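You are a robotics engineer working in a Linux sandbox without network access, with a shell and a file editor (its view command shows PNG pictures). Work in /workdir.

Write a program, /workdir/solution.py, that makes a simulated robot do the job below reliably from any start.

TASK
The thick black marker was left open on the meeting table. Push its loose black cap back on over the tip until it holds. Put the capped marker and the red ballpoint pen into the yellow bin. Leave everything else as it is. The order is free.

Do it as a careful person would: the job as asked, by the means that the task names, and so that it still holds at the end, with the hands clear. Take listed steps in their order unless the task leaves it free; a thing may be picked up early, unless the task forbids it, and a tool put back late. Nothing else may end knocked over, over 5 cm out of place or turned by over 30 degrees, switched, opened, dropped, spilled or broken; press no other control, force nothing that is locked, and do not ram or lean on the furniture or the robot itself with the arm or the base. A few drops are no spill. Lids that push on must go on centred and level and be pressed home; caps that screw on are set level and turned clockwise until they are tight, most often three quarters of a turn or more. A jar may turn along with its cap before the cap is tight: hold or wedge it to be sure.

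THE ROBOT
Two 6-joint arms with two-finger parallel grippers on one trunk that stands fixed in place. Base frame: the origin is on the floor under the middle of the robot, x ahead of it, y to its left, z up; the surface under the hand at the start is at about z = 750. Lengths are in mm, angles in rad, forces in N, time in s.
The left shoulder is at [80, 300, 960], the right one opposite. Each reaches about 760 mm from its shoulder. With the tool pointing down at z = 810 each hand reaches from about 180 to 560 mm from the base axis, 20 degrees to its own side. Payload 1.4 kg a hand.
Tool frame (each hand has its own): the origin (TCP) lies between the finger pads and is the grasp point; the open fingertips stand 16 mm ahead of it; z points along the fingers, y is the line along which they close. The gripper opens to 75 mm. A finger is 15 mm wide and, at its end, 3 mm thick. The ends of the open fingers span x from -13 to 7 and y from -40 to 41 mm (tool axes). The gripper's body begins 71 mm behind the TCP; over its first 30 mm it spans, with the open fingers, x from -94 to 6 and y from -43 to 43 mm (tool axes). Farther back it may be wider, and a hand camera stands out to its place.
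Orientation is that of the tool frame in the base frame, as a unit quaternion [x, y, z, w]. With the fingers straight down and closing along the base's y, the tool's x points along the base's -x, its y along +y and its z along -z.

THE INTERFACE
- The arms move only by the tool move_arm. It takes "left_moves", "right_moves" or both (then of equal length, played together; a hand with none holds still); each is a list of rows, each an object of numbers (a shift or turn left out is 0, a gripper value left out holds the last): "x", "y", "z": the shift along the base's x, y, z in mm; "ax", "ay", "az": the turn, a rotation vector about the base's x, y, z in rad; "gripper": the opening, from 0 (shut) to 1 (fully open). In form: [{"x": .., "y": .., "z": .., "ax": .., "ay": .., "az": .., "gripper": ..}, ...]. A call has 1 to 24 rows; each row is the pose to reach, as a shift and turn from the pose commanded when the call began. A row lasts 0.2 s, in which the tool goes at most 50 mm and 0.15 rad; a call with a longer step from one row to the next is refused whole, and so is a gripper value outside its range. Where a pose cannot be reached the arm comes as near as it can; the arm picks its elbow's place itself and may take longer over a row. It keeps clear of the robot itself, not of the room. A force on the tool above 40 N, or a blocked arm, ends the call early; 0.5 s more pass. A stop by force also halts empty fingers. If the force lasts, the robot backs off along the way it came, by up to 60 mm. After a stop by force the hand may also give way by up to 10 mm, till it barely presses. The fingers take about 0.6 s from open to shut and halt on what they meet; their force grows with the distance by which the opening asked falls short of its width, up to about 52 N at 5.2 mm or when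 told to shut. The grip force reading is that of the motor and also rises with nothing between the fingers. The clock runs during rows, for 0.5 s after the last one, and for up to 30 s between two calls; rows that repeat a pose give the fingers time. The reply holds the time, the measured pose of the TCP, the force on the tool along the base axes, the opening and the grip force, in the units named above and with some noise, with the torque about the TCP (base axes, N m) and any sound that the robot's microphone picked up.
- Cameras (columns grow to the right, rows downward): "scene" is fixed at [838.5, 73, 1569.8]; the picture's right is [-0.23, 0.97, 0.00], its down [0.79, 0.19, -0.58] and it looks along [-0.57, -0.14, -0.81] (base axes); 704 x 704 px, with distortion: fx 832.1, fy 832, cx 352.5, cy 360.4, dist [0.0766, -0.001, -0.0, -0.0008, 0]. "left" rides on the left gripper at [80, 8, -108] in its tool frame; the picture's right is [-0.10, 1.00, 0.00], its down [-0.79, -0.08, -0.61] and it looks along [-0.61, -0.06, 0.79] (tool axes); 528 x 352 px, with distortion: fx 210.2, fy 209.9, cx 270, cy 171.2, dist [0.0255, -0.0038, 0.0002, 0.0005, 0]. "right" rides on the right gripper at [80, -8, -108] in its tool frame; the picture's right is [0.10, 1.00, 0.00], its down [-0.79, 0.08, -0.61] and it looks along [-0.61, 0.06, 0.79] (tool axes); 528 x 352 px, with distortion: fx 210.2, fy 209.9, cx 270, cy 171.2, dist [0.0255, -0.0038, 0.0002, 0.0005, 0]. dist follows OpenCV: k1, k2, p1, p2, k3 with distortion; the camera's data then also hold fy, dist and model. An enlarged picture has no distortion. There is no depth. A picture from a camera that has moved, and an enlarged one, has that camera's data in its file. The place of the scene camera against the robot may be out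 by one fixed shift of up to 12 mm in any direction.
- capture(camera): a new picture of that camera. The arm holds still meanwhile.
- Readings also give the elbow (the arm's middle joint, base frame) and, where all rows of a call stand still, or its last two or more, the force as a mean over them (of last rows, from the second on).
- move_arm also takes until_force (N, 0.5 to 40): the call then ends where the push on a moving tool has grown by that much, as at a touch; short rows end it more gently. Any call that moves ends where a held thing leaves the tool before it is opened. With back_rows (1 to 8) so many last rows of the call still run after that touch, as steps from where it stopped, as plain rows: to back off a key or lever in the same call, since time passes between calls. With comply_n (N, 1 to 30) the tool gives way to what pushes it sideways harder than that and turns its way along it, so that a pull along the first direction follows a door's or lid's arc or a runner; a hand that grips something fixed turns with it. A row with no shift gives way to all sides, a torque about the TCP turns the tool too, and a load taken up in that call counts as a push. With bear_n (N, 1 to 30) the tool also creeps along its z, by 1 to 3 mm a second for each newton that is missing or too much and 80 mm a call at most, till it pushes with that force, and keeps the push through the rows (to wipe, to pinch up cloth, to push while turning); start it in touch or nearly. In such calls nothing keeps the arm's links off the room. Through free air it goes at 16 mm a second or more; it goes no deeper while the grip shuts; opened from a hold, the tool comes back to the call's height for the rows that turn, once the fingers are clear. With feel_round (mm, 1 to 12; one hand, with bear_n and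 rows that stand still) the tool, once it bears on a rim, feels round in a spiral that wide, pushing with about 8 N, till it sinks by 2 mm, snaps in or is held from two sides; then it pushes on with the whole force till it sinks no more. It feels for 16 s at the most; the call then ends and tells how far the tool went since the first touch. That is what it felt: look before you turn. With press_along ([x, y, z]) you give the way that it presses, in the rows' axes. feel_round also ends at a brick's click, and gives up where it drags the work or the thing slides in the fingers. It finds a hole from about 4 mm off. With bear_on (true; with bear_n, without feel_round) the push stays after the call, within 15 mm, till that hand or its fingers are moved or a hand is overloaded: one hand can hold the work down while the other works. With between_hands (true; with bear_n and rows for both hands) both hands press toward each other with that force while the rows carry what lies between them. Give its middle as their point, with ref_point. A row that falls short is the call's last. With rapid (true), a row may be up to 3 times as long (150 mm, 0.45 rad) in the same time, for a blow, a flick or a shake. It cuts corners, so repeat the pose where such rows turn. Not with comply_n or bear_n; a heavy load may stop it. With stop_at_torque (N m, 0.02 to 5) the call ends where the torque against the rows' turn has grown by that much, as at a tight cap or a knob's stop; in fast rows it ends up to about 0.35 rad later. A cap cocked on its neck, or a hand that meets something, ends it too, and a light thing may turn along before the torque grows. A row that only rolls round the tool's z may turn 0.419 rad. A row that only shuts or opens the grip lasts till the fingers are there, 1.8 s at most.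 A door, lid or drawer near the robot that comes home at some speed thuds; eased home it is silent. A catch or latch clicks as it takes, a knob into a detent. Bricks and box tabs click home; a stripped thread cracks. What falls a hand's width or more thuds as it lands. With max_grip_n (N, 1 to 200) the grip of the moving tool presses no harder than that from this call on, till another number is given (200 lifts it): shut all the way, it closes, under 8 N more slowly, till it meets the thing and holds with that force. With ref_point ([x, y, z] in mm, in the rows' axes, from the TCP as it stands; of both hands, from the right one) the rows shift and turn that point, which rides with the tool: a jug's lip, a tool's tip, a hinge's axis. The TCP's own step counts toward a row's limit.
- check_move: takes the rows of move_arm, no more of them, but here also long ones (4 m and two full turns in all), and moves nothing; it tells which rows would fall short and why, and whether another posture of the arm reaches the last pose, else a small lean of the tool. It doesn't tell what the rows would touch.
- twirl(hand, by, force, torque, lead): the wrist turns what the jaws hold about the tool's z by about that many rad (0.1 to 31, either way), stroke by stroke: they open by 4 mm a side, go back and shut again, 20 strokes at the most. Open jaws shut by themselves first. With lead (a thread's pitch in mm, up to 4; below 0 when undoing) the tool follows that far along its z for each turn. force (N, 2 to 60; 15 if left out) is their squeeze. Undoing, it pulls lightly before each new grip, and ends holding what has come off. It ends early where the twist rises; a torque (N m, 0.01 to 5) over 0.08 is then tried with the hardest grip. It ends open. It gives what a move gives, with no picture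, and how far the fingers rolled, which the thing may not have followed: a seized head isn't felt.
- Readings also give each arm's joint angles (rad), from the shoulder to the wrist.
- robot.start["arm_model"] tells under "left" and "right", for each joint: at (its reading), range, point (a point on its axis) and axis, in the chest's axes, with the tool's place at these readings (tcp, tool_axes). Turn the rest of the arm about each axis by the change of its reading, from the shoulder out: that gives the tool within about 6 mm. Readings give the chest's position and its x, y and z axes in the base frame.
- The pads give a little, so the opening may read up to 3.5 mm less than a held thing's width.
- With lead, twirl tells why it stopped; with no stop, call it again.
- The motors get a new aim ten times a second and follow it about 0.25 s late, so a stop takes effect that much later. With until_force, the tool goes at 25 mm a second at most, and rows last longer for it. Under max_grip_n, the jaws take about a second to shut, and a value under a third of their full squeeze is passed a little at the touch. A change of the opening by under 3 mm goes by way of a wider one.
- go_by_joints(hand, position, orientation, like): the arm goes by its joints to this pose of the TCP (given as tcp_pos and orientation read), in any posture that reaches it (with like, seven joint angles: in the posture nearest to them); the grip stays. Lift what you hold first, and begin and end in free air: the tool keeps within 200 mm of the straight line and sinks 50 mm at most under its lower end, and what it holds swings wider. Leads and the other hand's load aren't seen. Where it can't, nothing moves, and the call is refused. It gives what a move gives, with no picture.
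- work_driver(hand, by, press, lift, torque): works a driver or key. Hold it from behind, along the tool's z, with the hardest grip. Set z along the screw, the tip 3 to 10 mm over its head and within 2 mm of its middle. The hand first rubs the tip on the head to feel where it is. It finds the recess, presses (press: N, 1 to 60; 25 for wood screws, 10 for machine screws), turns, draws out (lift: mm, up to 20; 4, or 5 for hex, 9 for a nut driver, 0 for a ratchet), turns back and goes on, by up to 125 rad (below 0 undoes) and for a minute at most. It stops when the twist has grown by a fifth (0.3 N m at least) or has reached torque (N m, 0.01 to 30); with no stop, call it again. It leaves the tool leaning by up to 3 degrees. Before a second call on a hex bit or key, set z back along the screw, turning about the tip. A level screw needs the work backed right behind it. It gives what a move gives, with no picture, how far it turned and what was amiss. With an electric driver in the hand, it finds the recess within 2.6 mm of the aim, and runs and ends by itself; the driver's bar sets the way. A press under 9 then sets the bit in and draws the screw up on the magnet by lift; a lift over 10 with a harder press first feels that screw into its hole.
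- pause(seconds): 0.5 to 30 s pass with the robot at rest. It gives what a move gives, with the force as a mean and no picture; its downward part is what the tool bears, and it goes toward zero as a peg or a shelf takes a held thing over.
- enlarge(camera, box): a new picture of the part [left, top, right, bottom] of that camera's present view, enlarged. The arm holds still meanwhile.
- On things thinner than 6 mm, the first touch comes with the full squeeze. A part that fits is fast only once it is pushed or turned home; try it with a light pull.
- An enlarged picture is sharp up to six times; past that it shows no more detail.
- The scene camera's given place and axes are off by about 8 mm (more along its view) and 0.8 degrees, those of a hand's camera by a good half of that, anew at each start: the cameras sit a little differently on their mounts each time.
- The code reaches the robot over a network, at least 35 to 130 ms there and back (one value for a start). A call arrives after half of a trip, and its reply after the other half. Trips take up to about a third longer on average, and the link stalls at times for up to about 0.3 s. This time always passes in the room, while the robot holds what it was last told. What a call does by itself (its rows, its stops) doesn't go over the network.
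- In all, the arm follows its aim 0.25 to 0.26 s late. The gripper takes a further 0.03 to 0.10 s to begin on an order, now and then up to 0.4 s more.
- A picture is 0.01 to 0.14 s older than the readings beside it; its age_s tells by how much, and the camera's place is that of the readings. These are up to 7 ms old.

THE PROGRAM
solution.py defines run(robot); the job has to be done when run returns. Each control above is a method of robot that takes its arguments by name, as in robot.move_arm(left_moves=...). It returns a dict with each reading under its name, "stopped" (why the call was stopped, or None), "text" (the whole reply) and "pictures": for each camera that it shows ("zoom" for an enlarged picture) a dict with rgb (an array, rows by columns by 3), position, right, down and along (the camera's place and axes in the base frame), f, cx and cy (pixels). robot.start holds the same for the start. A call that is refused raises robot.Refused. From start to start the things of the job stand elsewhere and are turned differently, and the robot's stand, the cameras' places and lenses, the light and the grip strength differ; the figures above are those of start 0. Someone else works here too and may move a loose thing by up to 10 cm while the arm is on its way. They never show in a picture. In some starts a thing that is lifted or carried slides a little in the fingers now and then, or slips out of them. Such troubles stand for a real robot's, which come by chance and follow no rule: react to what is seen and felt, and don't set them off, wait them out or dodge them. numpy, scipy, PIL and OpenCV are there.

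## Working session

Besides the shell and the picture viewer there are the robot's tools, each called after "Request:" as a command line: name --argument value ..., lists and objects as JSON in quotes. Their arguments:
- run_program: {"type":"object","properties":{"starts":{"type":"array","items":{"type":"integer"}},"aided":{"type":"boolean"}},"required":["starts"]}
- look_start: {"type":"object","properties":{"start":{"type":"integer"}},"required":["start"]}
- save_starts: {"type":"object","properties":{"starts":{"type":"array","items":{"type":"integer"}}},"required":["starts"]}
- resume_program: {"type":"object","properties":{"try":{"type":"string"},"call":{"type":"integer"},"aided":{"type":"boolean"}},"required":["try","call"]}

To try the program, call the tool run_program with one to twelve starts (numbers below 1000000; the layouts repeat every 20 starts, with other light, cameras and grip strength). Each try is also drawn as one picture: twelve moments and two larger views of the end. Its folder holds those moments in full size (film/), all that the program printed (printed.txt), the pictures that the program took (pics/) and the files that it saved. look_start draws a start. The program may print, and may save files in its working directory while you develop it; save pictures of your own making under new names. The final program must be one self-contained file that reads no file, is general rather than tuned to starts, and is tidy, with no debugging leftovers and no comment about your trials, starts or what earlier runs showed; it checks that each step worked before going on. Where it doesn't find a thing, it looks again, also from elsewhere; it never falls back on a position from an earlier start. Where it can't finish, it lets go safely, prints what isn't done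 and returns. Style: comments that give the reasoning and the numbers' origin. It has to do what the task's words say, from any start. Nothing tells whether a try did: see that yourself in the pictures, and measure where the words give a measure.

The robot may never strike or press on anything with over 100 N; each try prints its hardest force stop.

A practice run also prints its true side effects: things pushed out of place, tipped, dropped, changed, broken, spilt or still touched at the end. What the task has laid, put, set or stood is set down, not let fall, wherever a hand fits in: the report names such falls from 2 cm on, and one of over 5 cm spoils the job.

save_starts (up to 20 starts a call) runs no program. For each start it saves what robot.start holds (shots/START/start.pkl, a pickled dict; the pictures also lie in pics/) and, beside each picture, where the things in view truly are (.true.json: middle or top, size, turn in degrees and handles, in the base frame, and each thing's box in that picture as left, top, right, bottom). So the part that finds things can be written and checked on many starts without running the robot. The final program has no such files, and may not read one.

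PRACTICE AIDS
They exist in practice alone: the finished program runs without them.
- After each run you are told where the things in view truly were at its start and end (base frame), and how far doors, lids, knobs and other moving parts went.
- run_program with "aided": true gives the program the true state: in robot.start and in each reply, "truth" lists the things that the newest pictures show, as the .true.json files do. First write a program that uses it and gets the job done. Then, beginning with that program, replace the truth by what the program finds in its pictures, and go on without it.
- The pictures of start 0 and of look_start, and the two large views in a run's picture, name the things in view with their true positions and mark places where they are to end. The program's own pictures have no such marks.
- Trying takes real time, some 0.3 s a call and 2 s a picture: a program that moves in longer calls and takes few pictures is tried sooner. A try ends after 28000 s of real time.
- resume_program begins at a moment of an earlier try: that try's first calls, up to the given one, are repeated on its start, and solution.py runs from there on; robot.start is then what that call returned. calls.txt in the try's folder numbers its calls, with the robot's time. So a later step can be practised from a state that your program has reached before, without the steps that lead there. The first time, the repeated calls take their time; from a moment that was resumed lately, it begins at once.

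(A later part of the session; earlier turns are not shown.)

```bash
cd /workdir && cat src/60_plans.py src/70_join.py
```

```text
# ---------------------------------------------------------------- choosing grasps and places

SPREAD = 26.0  # how much wider than a thing the fingers come down on it
LET_GO = 14.0  # and how much wider they open to leave it
NOBODY = np.zeros((0, 3)), np.zeros(0)


class Option:
    """A way to hold a thing. limit is the clearance that it leaves later on, cost how unwelcome it is (mm)."""

    def __init__(self, hand, grasp, cost, limit=np.inf):
        self.hand, self.grasp, self.cost, self.limit = hand, grasp, cost, limit


def lying_grasp(shape, at, backward, lean):
    """A lying thing in tool axes, when the fingertips stand on the ground astride its place at."""
    R = hand_over(np.pi * backward, lean)
    return Pose(((at - R[0] @ PAD), 0, -(TIP_CORNERS @ R[2]).min() - shape.radius), R).inverse()


def standing_grasp(lean, roll):
    """The standing cap in tool axes: the pads cover its upper half, and 18 mm at its mouth stay in view."""
    return pose_along((PAD[0], 0, 13.5), (np.sin(lean), 0, np.cos(lean)), Y) * Pose(R=turn(roll * X))


def any_options(item, hands):
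    if is_standing(item.pose):
        # Leaning gives the hand's own camera a side view of what comes up to the cap's mouth.
        return [Option(hand, standing_grasp(rad(lean), roll), abs(lean - 20) / 5)
                for hand in hands for lean in (0, 10, 20, 30) for roll in np.arange(24) * np.pi / 12]
    return [Option(hand, lying_grasp(item.shape, share * item.shape.ends[1], backward, rad(lean)),
                   abs(lean) / 10 + 8 * abs(share))
            for hand in hands for share in (0, -0.3, 0.3, -0.6, 0.6) for backward in (0, 1)
            for lean in (0, 15, 28, -15, -28)]


def joining_options(item, hand):
    """Grasps that leave nib or mouth free, on the side of the hand's camera and within its view."""
    if is_standing(item.pose):
        return any_options(item, [hand])
    at = -5 if item.shape is CAP else SHOULDER - 19
    return [Option(hand, lying_grasp(item.shape, at, 0, rad(lean)), abs(lean - 22) / 3) for lean in (10, 16, 22, 28)]


def binning_options(rig, item, others):
    """Grasps with the clearance that each leaves in the bin. Held near its end, a thing adds to the arm's reach."""
    options = []
    stations = (15, 38) if item.shape is PEN else (15, 38, 53)  # beyond 45 mm the pen is a cone
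    for hand, at, lean in itertools.product(rig.hands, stations, rad([-35, -25, -15, 0, 15])):
        limit = place_in_bin(rig, hand, item, lying_grasp(item.shape, at, 0, lean), others, 4)[1]
        options += [Option(hand, lying_grasp(item.shape, at * (1 - 2 * backward), backward, lean),
                           (at / 28) ** 2 + abs(lean) * 3, limit) for backward in (0, 1)]
    least = np.clip(max(each.limit for each in options) - 2, 0, ENOUGH)
    return [each for each in options if each.limit >= least]


def way_out(tools, inside):
    """The shift that takes a hand at work into free air: up from the table, or along itself out of the bin."""
    z = tools.R[..., 2]
    return 135 * z / np.minimum(z[..., 2:], -0.5) if inside else 55 * Z + 0 * z


def work_room(rig, hand, tools, gap, load, inside):
    """The clearance of a hand at work at these poses, and on its way there."""
    tools = Pose(tools.p.reshape(-1, 3), tools.R.reshape(-1, 3, 3))
    out = way_out(tools, inside)
    room = 100 * np.minimum(hand.spare(tools), hand.spare(tools.shifted(out)))
    for share in (0, 0.3, 0.6, 0.85) if inside else (0, 1):
        fair = room > 0
        if fair.any():
            there = rig.room(hand, tools[fair].shifted(share * out[fair]), gap, load, low=True)
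            room[fair] = np.minimum(room[fair], there)
    return room


def option_room(rig, item, option, poses, inside=False):
    gap = 2 * item.shape.radius + SPREAD
    return work_room(rig, option.hand, poses * option.grasp.inverse(), gap, None, inside)


def option_merit(option, room):
    both = np.minimum(room, option.limit)
    return np.minimum(both, AMPLE) + 0.05 * np.minimum(room, 60) + 20 * (both >= ENOUGH) - option.cost


def best_option(rig, item, options):
    """The option that suits the item where it lies, or None if none leaves enough clearance."""
    rooms = [option_room(rig, item, each, item.pose, in_bin(item.pose.p, rig.bin))[0] for each in options]
    fair = [(option_merit(each, room) - 0.004 * np.linalg.norm(item.pose.p - each.hand.home.p), each)
            for each, room in zip(options, rooms) if room >= ENOUGH]
    return max(fair, key=lambda each: each[0])[1] if fair else None


def place_in_bin(rig, hand, item, grasp, others, rounds=12):
    """The best pose for a held thing on the bin's floor and the clearance there, by a narrowing random search."""
    shape = item.shape
    # The first thing goes to one side, so that the second finds room beside it.
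    taken = np.vstack([each.pose(thing_balls(each.shape)[:, :3]) for each in others] or [rig.bin([-9, 0, 8])])

    def rate(values):
        x, y, heading, tip, slope = values.T
        R = turn_about(Z, heading) @ turn_about(Y, slope) @ turn_about(X, tip)
        # One end meets the floor first, or, with the hand tipped sideways, one finger.
        fall = np.maximum(70 * np.abs(np.sin(slope)), 11 * np.abs(tip))
        poses = rig.bin * Pose(np.column_stack([x, y, BIN_FLOOR + shape.radius + fall]), R)
        tools = poses * grasp.inverse()
        room = work_room(rig, hand, tools, 2 * shape.radius + LET_GO, (shape, grasp), True)
        apart = cdist(poses(thing_balls(shape)[:, :3]).reshape(-1, 3), taken).reshape(len(x), -1).min(1)
        effort = 0.01 * np.linalg.norm(tools.p - hand.pose.p, axis=1)
        effort += np.linalg.norm(turn_vector(tools.R @ hand.pose.R.T), axis=1)
        merit = np.minimum(room, 20) + 2 * np.minimum(room - ENOUGH, 0) + 0.13 * np.minimum(apart, 30) - effort
        # Coming down by under 20 mm still counts as being set down; more is only for a bin at the limit of reach.
        return poses, room, merit - 0.3 * fall - np.maximum(fall - 9, 0) - 10 * (fall > 15) - 100 * (fall > 30)

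    random = np.random.default_rng(0)
    spread = np.array([50, 40, np.pi, 0.6, 0.2])
    values = random.uniform(-1, 1, (400 * rounds, 5)) * spread
    for k in range(rounds):
        best = values[np.argsort(-rate(values)[2])[:25]]
        scatter = random.normal(size=(400, 5)) * np.minimum(spread, [50, 40, 1, 1, 0.3]) * 0.3 * 0.1 ** (k / rounds)
        values = np.vstack([best, np.repeat(best, 16, 0) + scatter])
    poses, room, merit = rate(values)
    return poses[merit.argmax()], room[merit.argmax()]


def place_on_table(rig, hand, clutter, options):
    """A free place on the table for what a hand holds, from which one of the options can take it."""
    item, standing = hand.item, is_standing(hand.item.pose)
    x, y, heading = lattice(np.arange(290, 470, 30), span(240, 40), np.arange(18) * np.pi / 9).T
    poses = resting(item.shape, x, y, heading, standing)
    body = poses(thing_balls(item.shape)[:, :3])
    free = np.minimum(bin_distance(body, rig.bin, False) - 15, box_distance(body * [1, 1, 0], PLATE * [1, 1, 0]) - 30)
    free = np.minimum(free, cdist(body.reshape(-1, 3), clutter).min(1, initial=99).reshape(free.shape)).min(1)
    poses, free = poses[free > 20], free[free > 20]
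    if not len(free):
        raise Setback(f"there is no free place for the {item.name}")
    tools = poses * hand.grasp.inverse()
    room = work_room(rig, hand, tools, 2 * item.shape.radius + LET_GO, None, False)
    merit = np.minimum(room, AMPLE + 10) + 100 * (room >= ENOUGH) + 0.4 * np.minimum(free, 60)
    if options:  # the thing will not land quite as planned, so ask for some clearance more
        merit += 2 * np.max([option_merit(each, option_room(rig, item, each, poses) - 12) for each in options], 0)
    merit -= 0.04 * np.linalg.norm(tools.p - hand.pose.p, axis=1) + rig.random.uniform(0, 3, len(merit))
    return poses[np.argmax(merit - 2 * np.linalg.norm(turn_vector(tools.R @ hand.pose.R.T), axis=1))]


def outlook(rig, place, distance, slant, shunned):
    """The hand and pose from which a place is seen over the fingertips, about slant rad from straight above.

    Glare and shadows change with the camera's place, so it keeps away from where it has just been.
    """
    heading, lean, more = lattice(np.arange(24) * np.pi / 12, rad([-12, 0, 15, 30, 42]), (0, 50, 100, 160)).T
    R = hand_over(heading, lean)
    tools = Pose(place - rotate(R, np.column_stack([0 * more + 20, 0 * more, distance + more])), R)
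    best = []
    for hand in rig.hands:
        sight = (tools * hand.mount).p - place
        room = rig.room(hand, tools, OPEN, hand.load)
        merit = (np.minimum(room, AMPLE + 10) - 25 * np.abs(np.arccos(unit(sight)[:, 2]) - slant) - 0.05 * more
                 - 0.01 * np.linalg.norm(tools.p - hand.home.p, axis=1) - 25 * bool(hand.item)
                 - 2 * np.linalg.norm(turn_vector(R @ hand.pose.R.T), axis=1) + rig.random.uniform(0, 3, len(more)))
        for before in shunned:
            merit -= 10 * (np.linalg.norm(place + sight - before, axis=1) < 90)
        if rig.bin:  # its walls must not stand in the way
            beam = place + np.linspace(0.1, 0.7, 7)[:, None, None] * sight
            merit += 0.4 * np.minimum(bin_distance(beam, rig.bin, True).min(0), 40)
        merit[room < ENOUGH + 7] = -np.inf
        best.append((merit.max(), hand, tools[merit.argmax()]))
    merit, hand, pose = max(best, key=lambda each: each[0])
    return (hand, pose) if merit > -np.inf else None


def meeting_pose(rig, holder, capper, shunned):
    """Poses of the two tools in which nib and mouth face each other, 35 mm short of the seat.

    Each camera is exact only across the plane that holds it and its own hand's part, so the two planes
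    must be about square to each other. Both cameras need the table behind the black parts.
    """
    x, y, z, heading, slope = lattice((290, 330, 370), span(120, 60), (850, 880, 915, 960),
                                      -SIDE[holder.name] * np.pi / 2 + span(1.2, 0.3), rad([-10, 5, 20, 35, 50])).T
    frames = Pose(np.column_stack([x, y, z]), turn_about(Z, heading) @ turn_about(Y, -slope))
    rolls = Pose(R=turn_about(X, np.arange(18) * np.pi / 9))
    tools, merits, planes = [], [], []
    for hand, seat in ((holder, Pose(-NIB * X)), (capper, Pose(MOUTH * X, turn(np.pi * Z)))):
        around = rolls * seat * hand.grasp.inverse()
        poses = frames[:, None] * around
        sight = unit(frames.p[:, None] - (poses * hand.mount).p)
        behind = frames.p[:, None] + sight * ((z - TABLE)[:, None] / np.maximum(-sight[..., 2], 0.01))[..., None]
        merit = (-0.3 * np.maximum(270 - behind[..., 0], 0) - 40 * np.maximum(sight[..., 2] + 0.6, 0)
                 - 0.1 * np.maximum(np.linalg.norm(behind - (380, 0, TABLE), axis=-1) - 250, 0))
        spare = hand.arm.solve(poses)[1]
        fair = (spare > 0.15) & (merit > -40)
        room = rig.room(hand, poses[fair], hand.gap, hand.load, other=NOBODY)
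        merit[fair] += np.minimum(room, AMPLE + 5) + 10 * np.minimum(spare[fair], 0.6) - 100 * (room < ENOUGH + 7)
        tools.append(poses)
        merits.append(np.where(fair, merit, -np.inf))
        planes.append(unit((around * hand.mount).p[:, 1:]))
    askew = np.abs(planes[0] @ planes[1].T)
    merit = merits[0][:, :, None] + merits[1][:, None] - np.where(askew < 0.45, 15 * askew, np.inf)
    merit -= 0.06 * (z - TABLE)[:, None, None]  # what slips should not fall far
    for frame in shunned:
        merit -= 15 * (np.linalg.norm(frames.p + 100 * frames.axis - frame(100 * X), axis=1) < 70)[:, None, None]
    for best in np.argsort(-merit, axis=None)[:300]:
        n, i, j = np.unravel_index(best, merit.shape)
        other = holder.balls(tools[0][n, i], holder.gap, None)[:2]
        way = tools[1][n, j].shifted(np.array([[-35], [0], [60]]) * frames.axis[n])
        if merit[n, i, j] > -100 and rig.room(capper, way, 45.0, other=other).min() > ENOUGH:
            return frames[n], tools[0][n, i], tools[1][n, j]
    raise Setback("the hands cannot meet")


# ---------------------------------------------------------------- putting the cap on

SEATED = SHOULDER - NIB  # the gap from nib to mouth, once the cap is home


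def point_of(item, pose):
    """The nib or the mouth."""
    return pose(item.shape.ends[1] * X)


class Joining:
    """One hand holds the marker still, the other brings the cap.

    The cap goes on only within about 4 mm and 5 degrees, and the hands' readings are worse than that.
    So the readings serve only to carry on from what the two hands' cameras have seen.
    """

    def __init__(self, rig, holder, capper):
        self.rig, self.holder, self.capper = rig, holder, capper
        self.offset = Pose()  # how the cap lies, as the holder has it, against its own hand's reading
        self.ahead = 0.0  # how far the orders have run ahead of the cap: the soft arms make it a push

    @property
    def cap(self):
        return self.capper.held * self.offset

    @property
    def way(self):
        """The direction of the push, as the mean of both readings."""
        return unit(self.capper.held.axis - self.holder.held.axis)

    def errors(self):
        """The gap from nib to mouth, the cap's miss to the side, and the turn that would line it up."""
        marker, cap = self.holder.held, self.cap
        apart = cap(MOUTH * X) - marker(NIB * X)
        return apart @ marker.axis, across(apart, marker.axis), turn_onto(cap.axis, -marker.axis)

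    def aim(self, gap):
        now, aside, R = self.errors()
        return self.capper.pose.turned(R, self.capper.held(MOUTH * X)).shifted((now - gap) * self.way - aside)

    def expected(self, hand):
        """The other hand's part, where this hand's camera should see it."""
        return self.cap if hand is self.holder else self.capper.held * self.cap.inverse() * self.holder.held

    def look(self, hand, slack):
        other = self.rig.other(hand).item
        front = self.expected(hand)(np.outer(other.shape.ends[1] - np.array([0, 50]), X))
        view = self.rig.look(hand, np.vstack([hand.pose(PAD), front]), 12 + slack)
        if self.errors()[0] > 0:
            self.rig.refit_grasp(hand, view)
        view.hide([hand.held(part) for part in hand.item.shape.parts + hand.item.shape.blank], 0.5)
        return view

    def locate(self, hand, view, shape, slack):
        """Find the other hand's part, of this shape, within slack mm.

        Gives the normal of the plane through camera and own part, and the shift and lean for the cap
        that would make things lie as seen.
        """
        other, guess = self.rig.other(hand), self.expected(hand)
        point = point_of(other.item, guess)
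        fingers = [other.grasp.inverse()(part) for part in hand_parts(other.gap)[:4]]
        shape = Shape(shape.colour, shape.parts, shape.blank + fingers, shape.rings, shape.ends, shape.radius)
        normal, lean = unit(np.cross(hand.held.axis, hand.held.p - view.position)), min(slack, 12) / 90
        found = fit_in_air(view, shape, guess, normal, point, (slack, slack, slack, lean, lean), 1.0 + slack / 10)
        if found is None or found.score < 0.55 or found.seen < 0.15:
            return None
        shift = (point_of(other.item, found.pose) - point) * (1 if hand is self.holder else -1)
        return normal, shift, found.pose.axis - guess.axis

    def correct(self, shift, lean):
        cap = self.cap
        cap = cap.turned(turn_onto(cap.axis, unit(cap.axis + lean)), cap(MOUTH * X)).shifted(shift)
        self.offset = self.capper.held.inverse() * cap

    def sight(self):
        """A first look from afar, by the capper's camera alone: the readings may be 40 mm out."""
        found = self.locate(self.capper, self.look(self.capper, 40), MARKER_FRONT, 40)
        if found is None:
            raise Setback("the marker is not to be seen from the cap")
        self.correct(found[1], np.zeros(3))

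    def measure(self, slack):
        """Look with both cameras. Tells whether each has seen the other hand's part."""
        views = {hand: self.look(hand, slack) for hand in (self.holder, self.capper)}
        normals = []
        # The long marker is the easier to find, and that tells the holder's camera how far off the cap is.
        for hand, shape in ((self.capper, MARKER), (self.holder, CAP)):
            found = self.locate(hand, views[hand], shape, slack)
            if found is None:
                return False
            # Each camera is exact across its plane; the holder's also sees the gap from the side.
            normal, shift, lean = found
            normals.append(normal)
            known = np.array(normals + [self.way])
            wanted = np.zeros((len(known), 2))
            wanted[-2] = normal @ shift, normal @ lean
            if hand is self.holder and self.errors()[0] > 0:
                wanted[-1, 0] = self.way @ shift
            self.correct(*np.linalg.lstsq(known, wanted, rcond=0.1)[0].T)
        return True

    def line_up(self):
        """Close in by steps, till the cap stands 5 mm before the nib, within 1.5 mm and 2 degrees."""
        self.sight()
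        self.rig.settle(self.capper, self.aim(18), within=3.0)
        slack, gap, blind = 14.0, 18.0, 0
        for _ in range(9):
            seen = self.measure(slack)
            now, aside, R = self.errors()
            miss, angle = np.linalg.norm(aside), np.linalg.norm(turn_vector(R))
            if seen and now < 8 and miss < 1.5 and angle < rad(2):
                return
            blind += not seen
            if blind > 2:
                raise Setback("the cameras do not make out nib and cap")
            slack = 5.0 if seen else 14.0
            gap = 5.0 if seen and (miss < 6 or gap == 5) else 10.0
            self.rig.settle(self.capper, self.aim(gap), within=1.0, step=6.0)
        raise Setback("the cap does not come into line")

    def advance(self, distance):
        before, tool = self.errors()[0], self.capper.pose
        poses = line(tool, tool.shifted(distance * self.way), 3.0)
        self.rig.move(self.capper, [row(tool, pose) for pose in poses + poses[-1:]])
        self.ahead += distance - (before - self.errors()[0])

    def rock(self):
        """Free a cap that has jammed askew: tilt it all round about its mouth, under the push."""
        tool, mouth = self.capper.pose, self.capper.held(MOUTH * X)
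        frame = pose_along(mouth, self.way, Z).R
        turns = [turn(frame @ (0, np.cos(a), np.sin(a)) * rad(6)) for a in np.arange(13) * np.pi / 6]
        self.rig.move(self.capper, [row(tool, tool.turned(R, mouth)) for R in turns] + [row(tool, tool)] * 2)

    def push_home(self):
        """Push till the cap snaps on. That takes about 5 N, and the arms give about 1 N for each mm."""
        self.rig.heard = ""
        for gap in (-6, -17):  # the nib's cone is narrower than the mouth, so there is still play to steer in
            self.rig.settle(self.capper, self.aim(gap), within=2.0, step=4.0, tries=2)
            if self.errors()[0] > gap + 6:
                raise Setback("the nib does not enter the cap")
        if self.measure(3.0):
            self.rig.send(self.capper, [self.aim(-20)], 3.0)
        while "snap" not in self.rig.heard and self.ahead < 26:
            self.advance(6.0)
        if "snap" not in self.rig.heard:
            self.rock()
        return "snap" in self.rig.heard

    def holds(self):
        """Take the push back and pull lightly: the cap comes off only at about 9 N."""
        self.rig.heard, before = "", self.errors()[0]
        self.advance(-self.ahead - 6)
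        # The arms' give shows as 3 to 4 mm in the readings; a loose cap would follow twice as far.
        return "pop" not in self.rig.heard and self.errors()[0] - before < 6

    def withdraw(self, gap):
        self.rig.send(self.capper, [self.capper.pose.shifted(-(gap + max(self.ahead, 0)) * self.way)], 10.0)
```

```bash
cd /workdir && cat src/80_job.py; cat dev/hooks.py; cat dev/build.sh; cat /tmp/ed.py
```

```text
# ---------------------------------------------------------------- the job

SURE = 0.8  # score of a thing's outline from close by; what only looks like it stays under this
PATIENCE = 10  # setbacks after which a step is given up
# Places to look at when the scene camera does not show a thing; each look covers about 250 mm.
SEARCH = [np.array([x, y, TABLE]) for x, y in ((350, 0), (350, 200), (350, -200), (260, 100), (260, -100),
                                               (520, 220), (520, -260), (320, 400), (320, -400), (560, 0))]


def ends_of(shape, pose):
    return pose(np.outer(shape.ends, X))


class Job(Rig):
    def __init__(self, robot):
        super().__init__(robot)
        self.pen, self.marker, self.cap = Item("pen", PEN), Item("marker", MARKER), Item("cap", CAP)
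        self.bin_is_known = False
        self.bin_in_scene = None
        self.clutter = None
        self.put_in = []  # what has been seen lying in the bin
        self.outlooks, self.meetings = [], []  # where cameras have looked from and hands have met

    def holder_of(self, item):
        return next((hand for hand in self.hands if hand.item is item), None)

    def go(self, hand, goal, gap=None):
        self.park(self.other(hand))
        self.travel(hand, goal, gap)

    def overlook(self, place, distance=110.0, slant=0.0):
        """Bring a hand's camera over a place. Gives that hand, or None if neither can get there."""
        choice = outlook(self, place, distance, slant, self.outlooks[-4:])
        if choice is None:
            return None
        hand, pose = choice
        self.outlooks.append((pose * hand.mount).p)
        self.go(hand, pose, None if hand.item else OPEN)
        return hand

    # ---- the bin

    def find_bin(self):
        """The scene camera places the bin to about 40 mm only; a hand's camera then looks from close by."""
        for hand in self.hands:
            self.park(hand)
        scene = self.look_at_table()
        rough = spot_bin(scene)
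        from_scene = rough is not None and rough.score > 0.6
        if not from_scene:
            self.bin = None
            for place in SEARCH:
                rough = spot_bin(self.look_at_table(self.overlook(place + 150 * X, 260)))
                if rough and rough.score > 0.6 and rough.seen > 0.5:
                    break
            else:
                raise Setback("the bin is not to be seen")
        self.bin = rough.pose
        hand = self.overlook(self.bin.p + 60 * Z, 190)
        if not (hand and self.measure_bin(hand, 45)):
            raise Setback("the bin is not where it seemed to be")
        self.bin_is_known, self.bin_in_scene = True, None
        if from_scene:  # so that the scene camera's hints agree with the hands from now on
            self.scene = self.scene.shifted(self.bin.p - rough.pose.p)
            scene.position = scene.pivot = self.scene.p
            self.bin_in_scene = rough.seeming.shifted(self.bin.p - rough.pose.p)
        if self.clutter is None:
            self.clutter = spot_clutter(scene)

    def measure_bin(self, hand, slack):
        """Where the bin lies as this hand has it. The bin stands level, so a lean that shows is the hand's."""
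        view = self.look_at_table(hand)
        rough = fit_on_table(view, BIN, self.bin, slack, 0.1, slack / 5)
        found = rough and fit_on_table(view, BIN, rough.pose, 9, 0.04, 3.0, tilt=rough.values[4:])
        if not found or found.score < 0.6 or found.seen < 0.2:
            return False
        self.bin, hand.tilt = found.pose, turn((*found.values[4:], 0))
        return True

    def check_bin(self):
        """Someone may have moved the bin since it was measured."""
        if self.bin_in_scene is None:
            return
        found = fit_on_table(self.look_at_table(), BIN, self.bin_in_scene, 12, 0.04, 4.0)
        if found and found.seen > 0.25 and (found.score < 0.5 or found.seeming.off(self.bin_in_scene)[0] > 12):
            self.bin_is_known = False
            raise Setback("the bin has been moved")

    # ---- finding things

    def table_view(self, hand, item, place, at=None, margin=0.0):
        """A picture in which to look for the item near place: without the bin and the other things."""
        view = self.look_at_table(hand, at, margin)
        if place is not None and in_bin(place, self.bin):
            view.ground += BIN_FLOOR
            camera = self.bin.inverse()(view.position)
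            view.hide([self.bin(wall) for outward, wall in BIN_WALLS if camera @ outward > (wall @ outward).min()], 2)
        else:
            view.hide([self.bin(part) for part in BIN.parts], 3)
        if item is self.cap and self.marker.pose and not self.holder_of(self.marker):
            view.hide([self.marker.pose(part) for part in MARKER.parts + MARKER.blank], 6)
        return view

    def likely_places(self, item):
        """Where a thing was last, where the scene camera sees its like, and then all over."""
        last = [item.pose.p * [1, 1, 0] + TABLE * Z] if item.pose else []
        yield from last
        for hand in self.hands:
            self.park(hand)
        self.check_bin()
        yield from [found.pose.p for found in spot(self.table_view(None, item, None), item.shape)[:3]
                    if found.score > 0.65]
        yield from sorted(SEARCH + [self.bin.p], key=lambda place: sum(np.linalg.norm(place - p) for p in last))

    def find(self, item):
        for hand in self.hands:  # a hand that has just let go of it is well placed
            if item.pose and not hand.item and np.linalg.norm(hand.pose.p - item.pose.p) < 190 \
                    and hand.pose.off(hand.home)[0] > 20 and self.confirm(hand, item, item.pose):
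                return
        # From straight above, the standing cap shows only its shiny top; from 45 degrees it looks like a lying one.
        slant = rad(27) if item is self.cap else 0.0
        visited = []
        for place in self.likely_places(item):
            for _ in range(2):  # a second look follows up what the first shows farther off
                if place is None or sum(np.linalg.norm(place - before) < 40 for before in visited) > 1:
                    break
                visited.append(place)
                hand, lead = self.overlook(place, slant=slant), None
                for found in spot(self.table_view(hand, item, place), item.shape)[:3] if hand else ():
                    if np.linalg.norm(found.pose.p - place) < 75:
                        if found.score > 0.6 and self.confirm(hand, item, found.pose):
                            return
                    elif lead is None and found.score > SURE - 0.05:
                        lead = found.pose.p
                place = lead
        item.pose = None
        raise Setback(f"the {item.name} is not to be found")

    def confirm(self, hand, item, guess):
        """An enlarged picture tells whether it is the thing, which way round it lies, and whether the cap is still on."""
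        view = self.table_view(hand, item, guess.p, ends_of(item.shape, guess), 30)
        guesses = [found.pose for found in spot(view, item.shape, (guess.p, 40))[:3]] + [guess]
        guesses += [pose * Pose(sum(item.shape.ends) * X, turn(np.pi * Z)) for pose in guesses if not is_standing(pose)]
        fits = [fit_on_table(view, item.shape, pose, *((18, 0) if is_standing(pose) else (3, 0.04)), 1.5, 1)
                for pose in guesses]
        best = best_fit(found for found in fits if found and found.seen > 0.55 and right_colour(view, item.shape, found))
        if best and item.shape is CAPPED:
            bare = fit_on_table(view, MARKER, best.pose, 6, 0.04, 1.5)
            if bare.score > max(best.score + 0.1, SURE):
                item.shape, item.pose = MARKER, bare.pose
                raise Setback("the cap has come off")
        # In the bin, walls and neighbours spoil the outline, and nothing lies there that could be mistaken.
        if best is None or best.score < SURE - 0.2 * in_bin(best.pose.p, self.bin) - 0.08 * (item is self.cap):
            return False
        item.pose = best.pose
        return True

    def track(self, hand, item, slack, last=None):
        """Look again at a thing that the hand is coming down on."""
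        view = self.table_view(hand, item, item.pose.p, ends_of(item.shape, item.pose), slack + 14)
        swing = 0 if is_standing(item.pose) else slack / 150
        found = fit_on_table(view, item.shape, item.pose, slack, swing, 1.0 + slack / 12,
                             tilt=last.values[4:] if last else (0, 0))
        if found is None or found.score < SURE - 0.14 or found.seen < 0.25:
            raise Setback(f"the {item.name} is no longer where it was")
        item.pose = found.pose
        return found

    # ---- taking up and setting down

    def pick(self, item, option):
        hand, standing, inside = option.hand, is_standing(item.pose), in_bin(item.pose.p, self.bin)

        def goal(share=0.0):
            tool = item.pose * option.grasp.inverse()
            return tool.shifted(share * way_out(tool, inside))

        self.go(hand, goal(1.0), 2 * item.shape.radius + SPREAD)
        self.check_bin()
        seen = self.track(hand, item, 35)  # the two hands' readings of one place differ by up to 30 mm
        if option_room(self, item, option, item.pose, inside)[0] < ENOUGH - 4:
            raise Setback(f"the hand has no room at the {item.name}")
        # A last look from just over the thing: 24 mm is the height of the marker, or of the cap's held half.
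        self.settle(hand, goal((34 if standing else 24) / way_out(hand.pose, inside)[2]), within=3.0)
        seen = self.track(hand, item, 10, seen)
        if standing:
            self.settle(hand, goal(), within=2.0, step=8.0)
            seen = self.track(hand, item, 6, seen)
            self.settle(hand, goal(), within=2.0, step=8.0)
        else:
            self.touch_down(hand, goal())
        grasp = hand.pose.inverse() * seen.seeming
        self.shut(hand)
        # The pads give, so the opening reads up to 3.5 mm less than the width; a clip adds 4 mm.
        if not -3.5 < hand.gap - 2 * item.shape.radius < 5:
            raise Setback(f"the fingers did not close on the {item.name}")
        # Closing centres the thing between the pads.
        pad = PAD - across(PAD - grasp.p, grasp.axis)
        hand.item = item
        hand.grasp = grasp.turned(turn_onto(grasp.axis, unit(grasp.axis * [1, 0, 1])), pad).shifted(-pad[1] * Y)
        self.clutter = self.clutter[cdist(self.clutter, item.pose(thing_balls(item.shape)[:, :3])).min(1) > 35]
        self.send(hand, [hand.pose.shifted(way_out(hand.pose, inside))], 12.0)
        self.check_grasp(hand)

    def let_go(self, hand, out):
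        """Open a little and leave by the shift out, slowly at first."""
        item, hand.item = hand.item, None
        pose = hand.held
        heading = heading_of(pose.R[:, 1] if is_standing(pose) else pose.axis)
        ground = TABLE + BIN_FLOOR * in_bin(pose.p, self.bin)
        item.pose = resting(item.shape, *pose.p[:2], heading, is_standing(pose), ground)
        self.grip(hand, hand.gap + LET_GO)
        self.send(hand, [hand.pose.shifted(share * out) for share in (0.08, 0.2, 0.4, 1)], 22.0)

    def lay_down(self, hand, options=()):
        """Set what a hand holds on the table, so that one of the options can take it up again."""
        lying = [each.pose(thing_balls(each.shape)[:, :3]) for each in (self.pen, self.marker, self.cap)
                 if each.pose and not self.holder_of(each)]
        pose = place_on_table(self, hand, np.vstack([self.clutter] + lying), options)
        goal = pose * hand.grasp.inverse()
        self.go(hand, goal.shifted(way_out(goal, False)))
        self.check_bin()
        self.check_grasp(hand)
        self.touch_down(hand, pose * hand.grasp.inverse())
        self.let_go(hand, way_out(goal, False))

    def fetch(self, item, wanted):
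        """Take up a thing just found in one of the wanted grasps; if none suits how it lies, lay it otherwise."""
        option = best_option(self, item, wanted)
        free = [hand for hand in self.hands if not hand.item]
        taken = option or best_option(self, item, any_options(item, free)) or best_option(
            self, item, any_options(item, self.hands))
        if taken is None:
            raise Setback(f"no hand can get at the {item.name}")
        if taken.hand.item:
            self.lay_down(taken.hand)
        self.pick(item, taken)
        if option is None:
            self.lay_down(taken.hand, wanted)

    # ---- the steps of the job; each is called till its aim is reached

    def put_away(self, item):
        if not self.holder_of(item):
            self.find(item)
            if in_bin(item.pose.p, self.bin):
                self.put_in.append(item)
            else:
                self.fetch(item, binning_options(self, item, self.put_in))
            return
        hand = self.holder_of(item)
        pose, room = place_in_bin(self, hand, item, hand.grasp, self.put_in)
        if room < max(ENOUGH + 2 - 3 * item.regrasps, 2):
            options = binning_options(self, item, self.put_in)
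            if max((each.limit for each in options), default=0) > room + 3 or room < 2:
                item.regrasps += 1
                return self.lay_down(hand, options)
        goal, inside = pose * hand.grasp.inverse(), self.bin.inverse() * pose
        self.go(hand, goal.turned(hand.tilt, goal.p).shifted(way_out(goal, True)))
        self.check_bin()
        self.check_grasp(hand)
        if not self.measure_bin(hand, 30):
            self.bin_is_known = False
            raise Setback("the bin is no longer where it was")
        goal = self.bin * inside * hand.grasp.inverse()
        if work_room(self, hand, goal, hand.gap + LET_GO, hand.load, True)[0] < min(room - 2, ENOUGH):
            return  # bin, hand or grasp are not as planned for
        out, goal = way_out(goal, True), goal.turned(hand.tilt, goal.p)
        self.settle(hand, goal.shifted(out), within=4.0)
        self.send(hand, [goal.shifted(0.5 * out)], 20.0)
        self.touch_down(hand, goal)
        self.let_go(hand, out)

    def put_cap_on(self):
        holder, capper = self.holder_of(self.marker), self.holder_of(self.cap)
        if not holder:
            self.find(self.marker)
            hand = self.other(capper) if capper else self.hands[int(self.marker.pose.p[1] < 0)]
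            return self.fetch(self.marker, joining_options(self.marker, hand))
        if not capper:
            self.find(self.cap)
            return self.fetch(self.cap, joining_options(self.cap, self.other(holder)))
        if len(self.meetings) >= 3 * (1 + self.cap.regrasps):  # perhaps the cap sits badly in the fingers
            self.cap.regrasps += 1
            return self.lay_down(capper, joining_options(self.cap, capper))
        frame, hold, bring = meeting_pose(self, holder, capper, self.meetings)
        self.meetings.append(frame)
        self.go(holder, hold)
        self.settle(holder, hold, within=4.0)
        joining = Joining(self, holder, capper)
        self.travel(capper, bring.shifted(60 * frame.axis))
        self.check_grasp(holder)
        try:
            joining.line_up()
            if not (joining.push_home() and joining.holds()):
                raise Setback("the cap has not snapped on")
        except Setback:
            joining.withdraw(40 - joining.errors()[0])
            raise
        capper.item = self.cap.pose = None
        self.marker.shape = CAPPED
        self.grip(capper, 45.0)
        joining.withdraw(50)
        self.park(capper)
        self.check_grasp(holder)

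    def recover(self):
        """Bring hands that were at work back into free air."""
        for hand in self.hands:
            if not hand.item and hand.gap < 25:
                self.grip(hand, 30.0)
            inside = self.bin is not None and in_bin(hand.pose.p, self.bin)
            height = TABLE + (150 if inside or not self.bin_is_known else 70) - hand.pose.p[2]
            if height > 20:
                out = way_out(hand.pose, inside)
                self.send(hand, [hand.pose.shifted(out * height / out[2])], 20.0)

    def open_steps(self):
        steps = {}
        if self.pen not in self.put_in:
            steps["the pen is not in the bin"] = lambda: self.put_away(self.pen)
        if self.marker.shape is MARKER:
            steps["the cap is not on the marker"] = self.put_cap_on
        elif self.marker not in self.put_in:
            steps["the marker is not in the bin"] = lambda: self.put_away(self.marker)
        return steps

    def attempt(self, action):
        try:
            action()
        except (Setback, self.robot.Refused) as setback:
            print(f"Setback: {setback}.")
            return False
        return True

    def work(self):
        tries, fine = collections.Counter(), True
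        while True:
            name, step = next(((name, step) for name, step in self.open_steps().items() if tries[name] < PATIENCE),
                              (None, None))
            if name is None:
                break
            fine = ((fine or self.attempt(self.recover)) and (self.bin_is_known or self.attempt(self.find_bin))
                    and self.attempt(step))
            tries[name] += 0.4 if fine else 1  # so that a step which goes round in circles ends too
        self.attempt(self.recover)
        for hand in self.hands:
            for _ in range(3):
                if hand.item:
                    self.attempt(lambda: self.lay_down(hand))
            self.attempt(lambda: self.park(hand))
        for name in self.open_steps():
            print(f"Not done: {name}.")


def run(robot):
    Job(robot).work()


# ================= dev hooks =================
import pickle as _pickle, time as _time, traceback as _tb, functools as _ft
_MAX = 400; _LOG = []; _STATE = dict(t=0.0, n=0, truth={}, pic=0)
def _pack(r):
    r = dict(r)
    if r.get("pictures"):
        r["pictures"] = {k: {**v, "rgb": None} for k, v in r["pictures"].items()}
    return r
class _Rec:
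    def __init__(s, robot):
        s.r = robot; s.start = robot.start; s.Refused = getattr(robot, "Refused", Exception); _LOG.append(("start", {}, _pack(robot.start))); s.see(robot.start)
    def see(s, o):
        if o.get("truth"): _STATE["truth"] = {**_STATE["truth"], **{t["name"]: t for t in o["truth"] if t["centre"][1] < 560}}
        _STATE["t"] = o.get("time", _STATE["t"])
    def __getattr__(s, name):
        def call(**kw):
            if _STATE["n"] >= _MAX: raise KeyboardInterrupt("call budget")
            o = getattr(s.r, name)(**kw); _LOG.append((name, kw, _pack(o))); _STATE["n"] += 1; s.see(o)
            extra = [l[:150] for l in o["text"].splitlines() if l.startswith("heard") or "out of reach" in l]
            if o.get("stopped") or extra: P("   !!", name, o.get("stopped"), extra)
            return o
        return call
_print = print; _F = None if "_REPLAY" in globals() else open("log.txt", "w")
def P(*a): _print("%3d %6.1f" % (_STATE["n"], _STATE["t"]), *a, flush=True, file=_F)
def print(*a, **k):
    P(*a)
    if _F: _print(_STATE["n"], *a, flush=True)
def _d(T):
    if T is None: return "None"
    return "%s hd%d el%d" % (_v(T.p), np.degrees(heading_of(T.axis)), np.degrees(np.arcsin(np.clip(T.axis[2], -1, 1))))
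def _v(p): return "[" + " ".join("%.1f" % x for x in p) + "]"
def _tool(T): return "%s hd%d lean%d" % (_v(T.p), np.degrees(heading_of(T.axis)), np.degrees(np.arccos(-T.R[2, 2])))
def _arg(a):
    if isinstance(a, (Hand, Item)): return a.name
    if isinstance(a, Option): return "%s grasp %s lim %.0f" % (a.hand.name, _d(a.grasp), min(a.limit, 99))
    if isinstance(a, Pose): return _tool(a)
    if isinstance(a, np.ndarray): return str(a.round())
    if isinstance(a, (int, float)): return "%.1f" % a
    return "."
_TN = dict(pen="ballpoint pen", marker="permanent marker", cap="marker cap")
def _tr(name):
    t = _STATE["truth"].get(_TN.get(name, name))
    return "" if t is None else "TRUE %s yaw %s tilt %s" % (t["centre"], t.get("yaw"), t.get("tilt"))
def _wrap(cls, name, after=None, before=True):
    f = getattr(cls, name)
    @_ft.wraps(f)
    def g(s, *a, **k):
        if before: P(name, *[_arg(x) for x in a])
        r = f(s, *a, **k)
        if after: P("  ->", name, after(s, r, *a))
        return r
    setattr(cls, name, g)
for _n in ("find", "pick", "lay_down", "put_away", "put_cap_on", "overlook", "recover"): _wrap(Job, _n)
_wrap(Job, "find_bin", lambda s, r: _d(s.bin) + " " + _tr("parts bin"))
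_wrap(Job, "confirm", lambda s, r, h, it, g: "%s %s %s" % (r, _d(it.pose), _tr(it.name)), False)
_wrap(Job, "track", lambda s, r, h, it, sl, *a: "%.2f %s %s" % (r.score, _d(it.pose), _tr(it.name)), False)
_wrap(Job, "let_go", lambda s, r, h, i: _tool(h.pose))
_wrap(Rig, "travel", lambda s, r, h, g, *a: "%s %s off %.1f" % (h.name, _tool(h.pose), h.pose.off(g)[0]), False)
_wrap(Rig, "touch_down", lambda s, r, h, g: "%s vs goal %s F %s" % (_tool(h.pose), (h.pose.p - g.p).round(1), _LOG[-1][2][h.name + "_contact_force"]), False)
_wrap(Rig, "grip", lambda s, r, h, g: "%s %.1f" % (h.name, h.gap), False)
_wrap(Rig, "shut", lambda s, r, h: "%s %.1f" % (h.name, h.gap), False)
_wrap(Rig, "check_grasp", lambda s, r, h: "%s %s grasp %s held %s %s" % (h.name, r, _d(h.grasp), _d(h.held), _tr(h.item.name)), False)
def _je(s, r, *a):
    g, aside, R = s.errors()
    return "%s gap %.1f miss %.1f angle %.1f ahead %.1f offset %s %s" % (r, g, np.linalg.norm(aside), np.degrees(np.linalg.norm(turn_vector(R))), s.ahead, s.offset.p.round(1), np.degrees(turn_vector(s.offset.R)).round(1))
for _n in ("measure", "advance", "rock", "holds"): _wrap(Joining, _n, _je, False)
def _fw(name):
    f = globals()[name]
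    def g(view, shape, *a, **k):
        _STATE["depth"] = _STATE.get("depth", 0) + 1
        try: r = f(view, shape, *a, **k)
        finally: _STATE["depth"] -= 1
        if _STATE["depth"] == 0:
            for x in (r[:3] if isinstance(r, list) else [r]):
                P("       ", name, shape.colour, shape.ends, None if x is None else "%.2f/%.2f %s v %s" % (x.score, x.seen, _d(x.pose), np.r_[x.values[:3], np.degrees(x.values[3:])].round(1)))
            if "_SHOW" in globals(): _SHOW(name, view, shape, r, a)
        return r
    globals()[name] = g
for _n in ("fit_on_table", "fit_in_air", "spot"): _fw(_n)
_pib = place_in_bin
def place_in_bin(rig, hand, item, grasp, others, rounds=12):
    r = _pib(rig, hand, item, grasp, others, rounds)
    if rounds > 4: P("   place_in_bin", hand.name, _d(rig.bin.inverse() * r[0]), "room %.1f" % r[1])
    return r
_run = run
def run(robot):
    t0 = _time.time(); c0 = _time.process_time()
    try: globals().get("_experiment", _run)(_Rec(robot))
    except KeyboardInterrupt: print('BUDGET')
    except BaseException: _tb.print_exc(file=__import__("sys").stdout)
    finally:
        P("END real %.0f cpu %.0f" % (_time.time() - t0, _time.process_time() - c0))
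        if "_REPLAY" not in globals(): _pickle.dump(_LOG, open("rec.pkl", "wb"))
cd /workdir; cat src/*.py > dev/sol.py
if [ "$1" = dev ]; then cat dev/sol.py dev/hooks.py $2 > solution.py; fi
if [ "$1" = final ]; then cp dev/sol.py solution.py; fi
import sys
def ed(path, old, new):
    p='/workdir/src/'+path; s=open(p).read()
    assert s.count(old)==1, (path, s.count(old), old[:60])
    open(p,'w').write(s.replace(old,new))
```

```bash
cd /workdir/dev && cat t30.py && ls /tmp/join | head -40 && cat rp.py && ls ../ && ls ../runs 2>/dev/null | tail -30
```

```text
from dv import *
import rp,sol,time,sys
class H(Hand):
    def __init__(s,d,shape):
        s.name=d['name']; s.pose=Pose(*d['pose']); s.grasp=Pose(*d['grasp']); s.gap=d['gap']; s.mount=Pose(*d['mount']); s.item=Item('x',shape)
class G2(Rig):
    def __init__(s,d,rec):
        s.hands=[H(d['hands'][0],MARKER),H(d['hands'][1],CAP)]; s.pics={h.name:list(rec.reply(d['n']+1+k)['pictures'].values())[0] for k,h in enumerate(s.hands)}
    def look(s,hand,at,margin):
        v=View(s.pics[hand.name],hand.pose*hand.mount,hand.pose.p,0.04); v.hide([hand.pose(p) for p in hand_parts(hand.gap)],1.0); return v
scores=[]; last={}; ims=[]; f0=sol.fit_in_air
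def f1(view,shape,*a):
    r=f0(view,shape,*a)
    if len(shape.blank)>3: scores.append('%.2f/%.2f'%(r.score,r.seen)); last[shape.ends]=(view,shape,r)
    return r
sol.fit_in_air=f1
fmt=lambda T:'%s %s'%(T.p.round(1),np.degrees(turn_vector(T.R))[1:].round(1))
for f in sorted(glob.glob('/tmp/join/*.pkl'))[int(sys.argv[1])::2]:
    ds=pickle.load(open(f,'rb')); rec=rp.Rec(ds[0]['run'])
    for m in sorted({d['meeting'] for d in ds}):
        these=[d for d in ds if d['meeting']==m]; d=these[0]; g=G2(d,rec); J=Joining(g,*g.hands); scores.clear(); t=time.time()
        try: J.sight()
        except Setback as e: print('  ',e)
        t=time.time()-t; a=fmt(J.offset); r=J.measure(14.0); b=fmt(J.offset); J.measure(5.0)
        print(d['run'],m,'%.1fs'%t,a[:a.index(']')+1],'->',r,b,'->',fmt(J.offset),'| final',fmt(Pose(*these[-1]['after'])) if these[-1]['seen'] else '-',*scores,flush=True)
        v,S,r=last[CAP.ends]; im=G(v.rgb); draw(im,v,S,r.pose,sp=1.5); c=np.clip(v.project(r.pose(MOUTH*X)),[70,70],[458,280]).astype(int); im=cv2.resize(im[c[1]-70:c[1]+40,c[0]-70:c[0]+70],None,fx=3,fy=3,interpolation=cv2.INTER_CUBIC); cv2.putText(im,'%s %d %.2f'%(d['run'],m,r.score),(3,14),0,.5,(255,255,0)); ims.append(im)
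pickle.dump(ims,open('/tmp/ims%s.pkl'%sys.argv[1],'wb'))
011_start10.pkl
011_start3.pkl
011_start4.pkl
011_start7.pkl
015_start1.pkl
015_start10.pkl
015_start12.pkl
015_start13.pkl
015_start14.pkl
015_start15.pkl
015_start16.pkl
015_start17.pkl
015_start18.pkl
015_start19.pkl
015_start3.pkl
"""Offline access to a recorded run: python rp.py RUN  (replay), or import and use Rec."""
import sys,glob,pickle,os,json
import numpy as np, cv2
class Refused(Exception): pass
class End(BaseException): pass
def rundir(run):
    if os.path.isdir('/workdir/runs/'+run): return '/workdir/runs/'+run
    return [d for d in sorted(glob.glob(f'/workdir/runs/{run}*'))][0]
class Rec:
    def __init__(s,run):
        s.dir=rundir(run); s.log=pickle.load(open(s.dir+'/rec.pkl','rb'))
        fs=sorted(glob.glob(s.dir+'/pics/*.png'),key=lambda f:int(os.path.basename(f).split('_')[0]))
        s.files={}
        first=[f for f in fs if os.path.basename(f).startswith('000_')]; rest=[f for f in fs if f not in first]
        s.files[0]={os.path.basename(f)[4:-4]:f for f in first}; k=0
        for n,(name,kw,r) in enumerate(s.log):
            if n and r.get('pictures'):
                s.files[n]={}
                for c in r['pictures']:
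                    if k<len(rest): s.files[n][c]=rest[k]
                    k+=1
    def reply(s,n):
        r=dict(s.log[n][2])
        if r.get('pictures'):
            r['pictures']={c:{**p,'rgb':np.ascontiguousarray(cv2.imread(s.files[n][c])[...,::-1])} for c,p in r['pictures'].items()}
        return r
class Fake:
    Refused=Refused
    def __init__(s,rec,stop=10**9): s.rec=rec; s.n=0; s.stop=stop; s.start=rec.reply(0)
    def __getattr__(s,name):
        def call(**kw):
            s.n+=1
            if s.n>=len(s.rec.log) or s.n>s.stop: raise End('end of record')
            was=s.rec.log[s.n][0]
            if was!=name:
                if {was,name}=={'capture','enlarge'}:
                    r=s.rec.reply(s.n); p=list(r['pictures'].values())[0]; r['pictures']={'zoom':p,kw['camera']:p}; return r
                raise End(f'diverged at {s.n}: recorded {was}, asked {name}')
            return s.rec.reply(s.n)
        return call
def replay(run,show=(),stop=None,src=None,cols=3,w=600):
    rec=Rec(run); g={'__name__':'sol','_REPLAY':True}
    code=open(src or rec.dir+'/solution.py').read() if src!='new' else open('/workdir/dev/sol.py').read()+open('/workdir/dev/hooks.py').read()
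    exec(compile(code,'sol','exec'),g); ims={}
    import dv
    def _SHOW(name,view,shape,r,args):
        n=g['_STATE']['n']
        if n not in show: return
        key=(n,id(view))
        if key not in ims:
            im=dv.G(view.rgb); im[view.free==0]=(im[view.free==0]*0.75+np.array([0,0,60])).astype(np.uint8)
            cv2.putText(im,str(n),(3,14),0,0.5,(255,255,0)); ims[key]=[im,view,[]]
        for x in (r[:3] if isinstance(r,list) else [r]):
            if x is not None: ims[key][2].append((x.score*min(1,x.seen*2),shape,getattr(x,'seeming',x.pose),name))
    g['_SHOW']=_SHOW
    g['run'](Fake(rec,stop or (max(show) if show else 10**9)))
    out=[]
    for im,view,fits in ims.values():
        best={}
        for f in sorted(fits,key=lambda f:f[0]): best[(f[1].ends,f[3]=='spot')]=f
        for _,shape,pose,name in best.values():
            P,nn=g['outline'](view,shape,pose,2.0); uv=view.project(pose(P))
            for u,ok in zip(uv,view.shows(uv)):
                if abs(u).max()<5000: cv2.circle(im,(int(round(u[0])),int(round(u[1]))),1,((255,128,0) if name=='spot' else (255,0,0)) if ok else (0,0,255),-1)
        out.append(im)
    if out: dv.save(out,cols,w)
if __name__=='__main__':
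    a=sys.argv[2:]; new='new' in a; a=[x for x in a if x!='new']; opt={k:int(v) for k,v in (x.split('=') for x in a if '=' in x)}
    replay(sys.argv[1],[int(x) for x in a if '=' not in x],src='new' if new else None,**opt)
dev
pics
runs
shots
solution.py
src
start0
007_start0
008_start0
009_start0
009_start2
010_start0
010_start2
010_start5
010_start6
011_start1
011_start10
011_start11
011_start3
011_start4
011_start7
011_start8
011_start9
012_start3
013_start3
014_start3
015_start1
015_start10
015_start12
015_start13
015_start14
015_start15
015_start16
015_start17
015_start18
015_start19
015_start3
```

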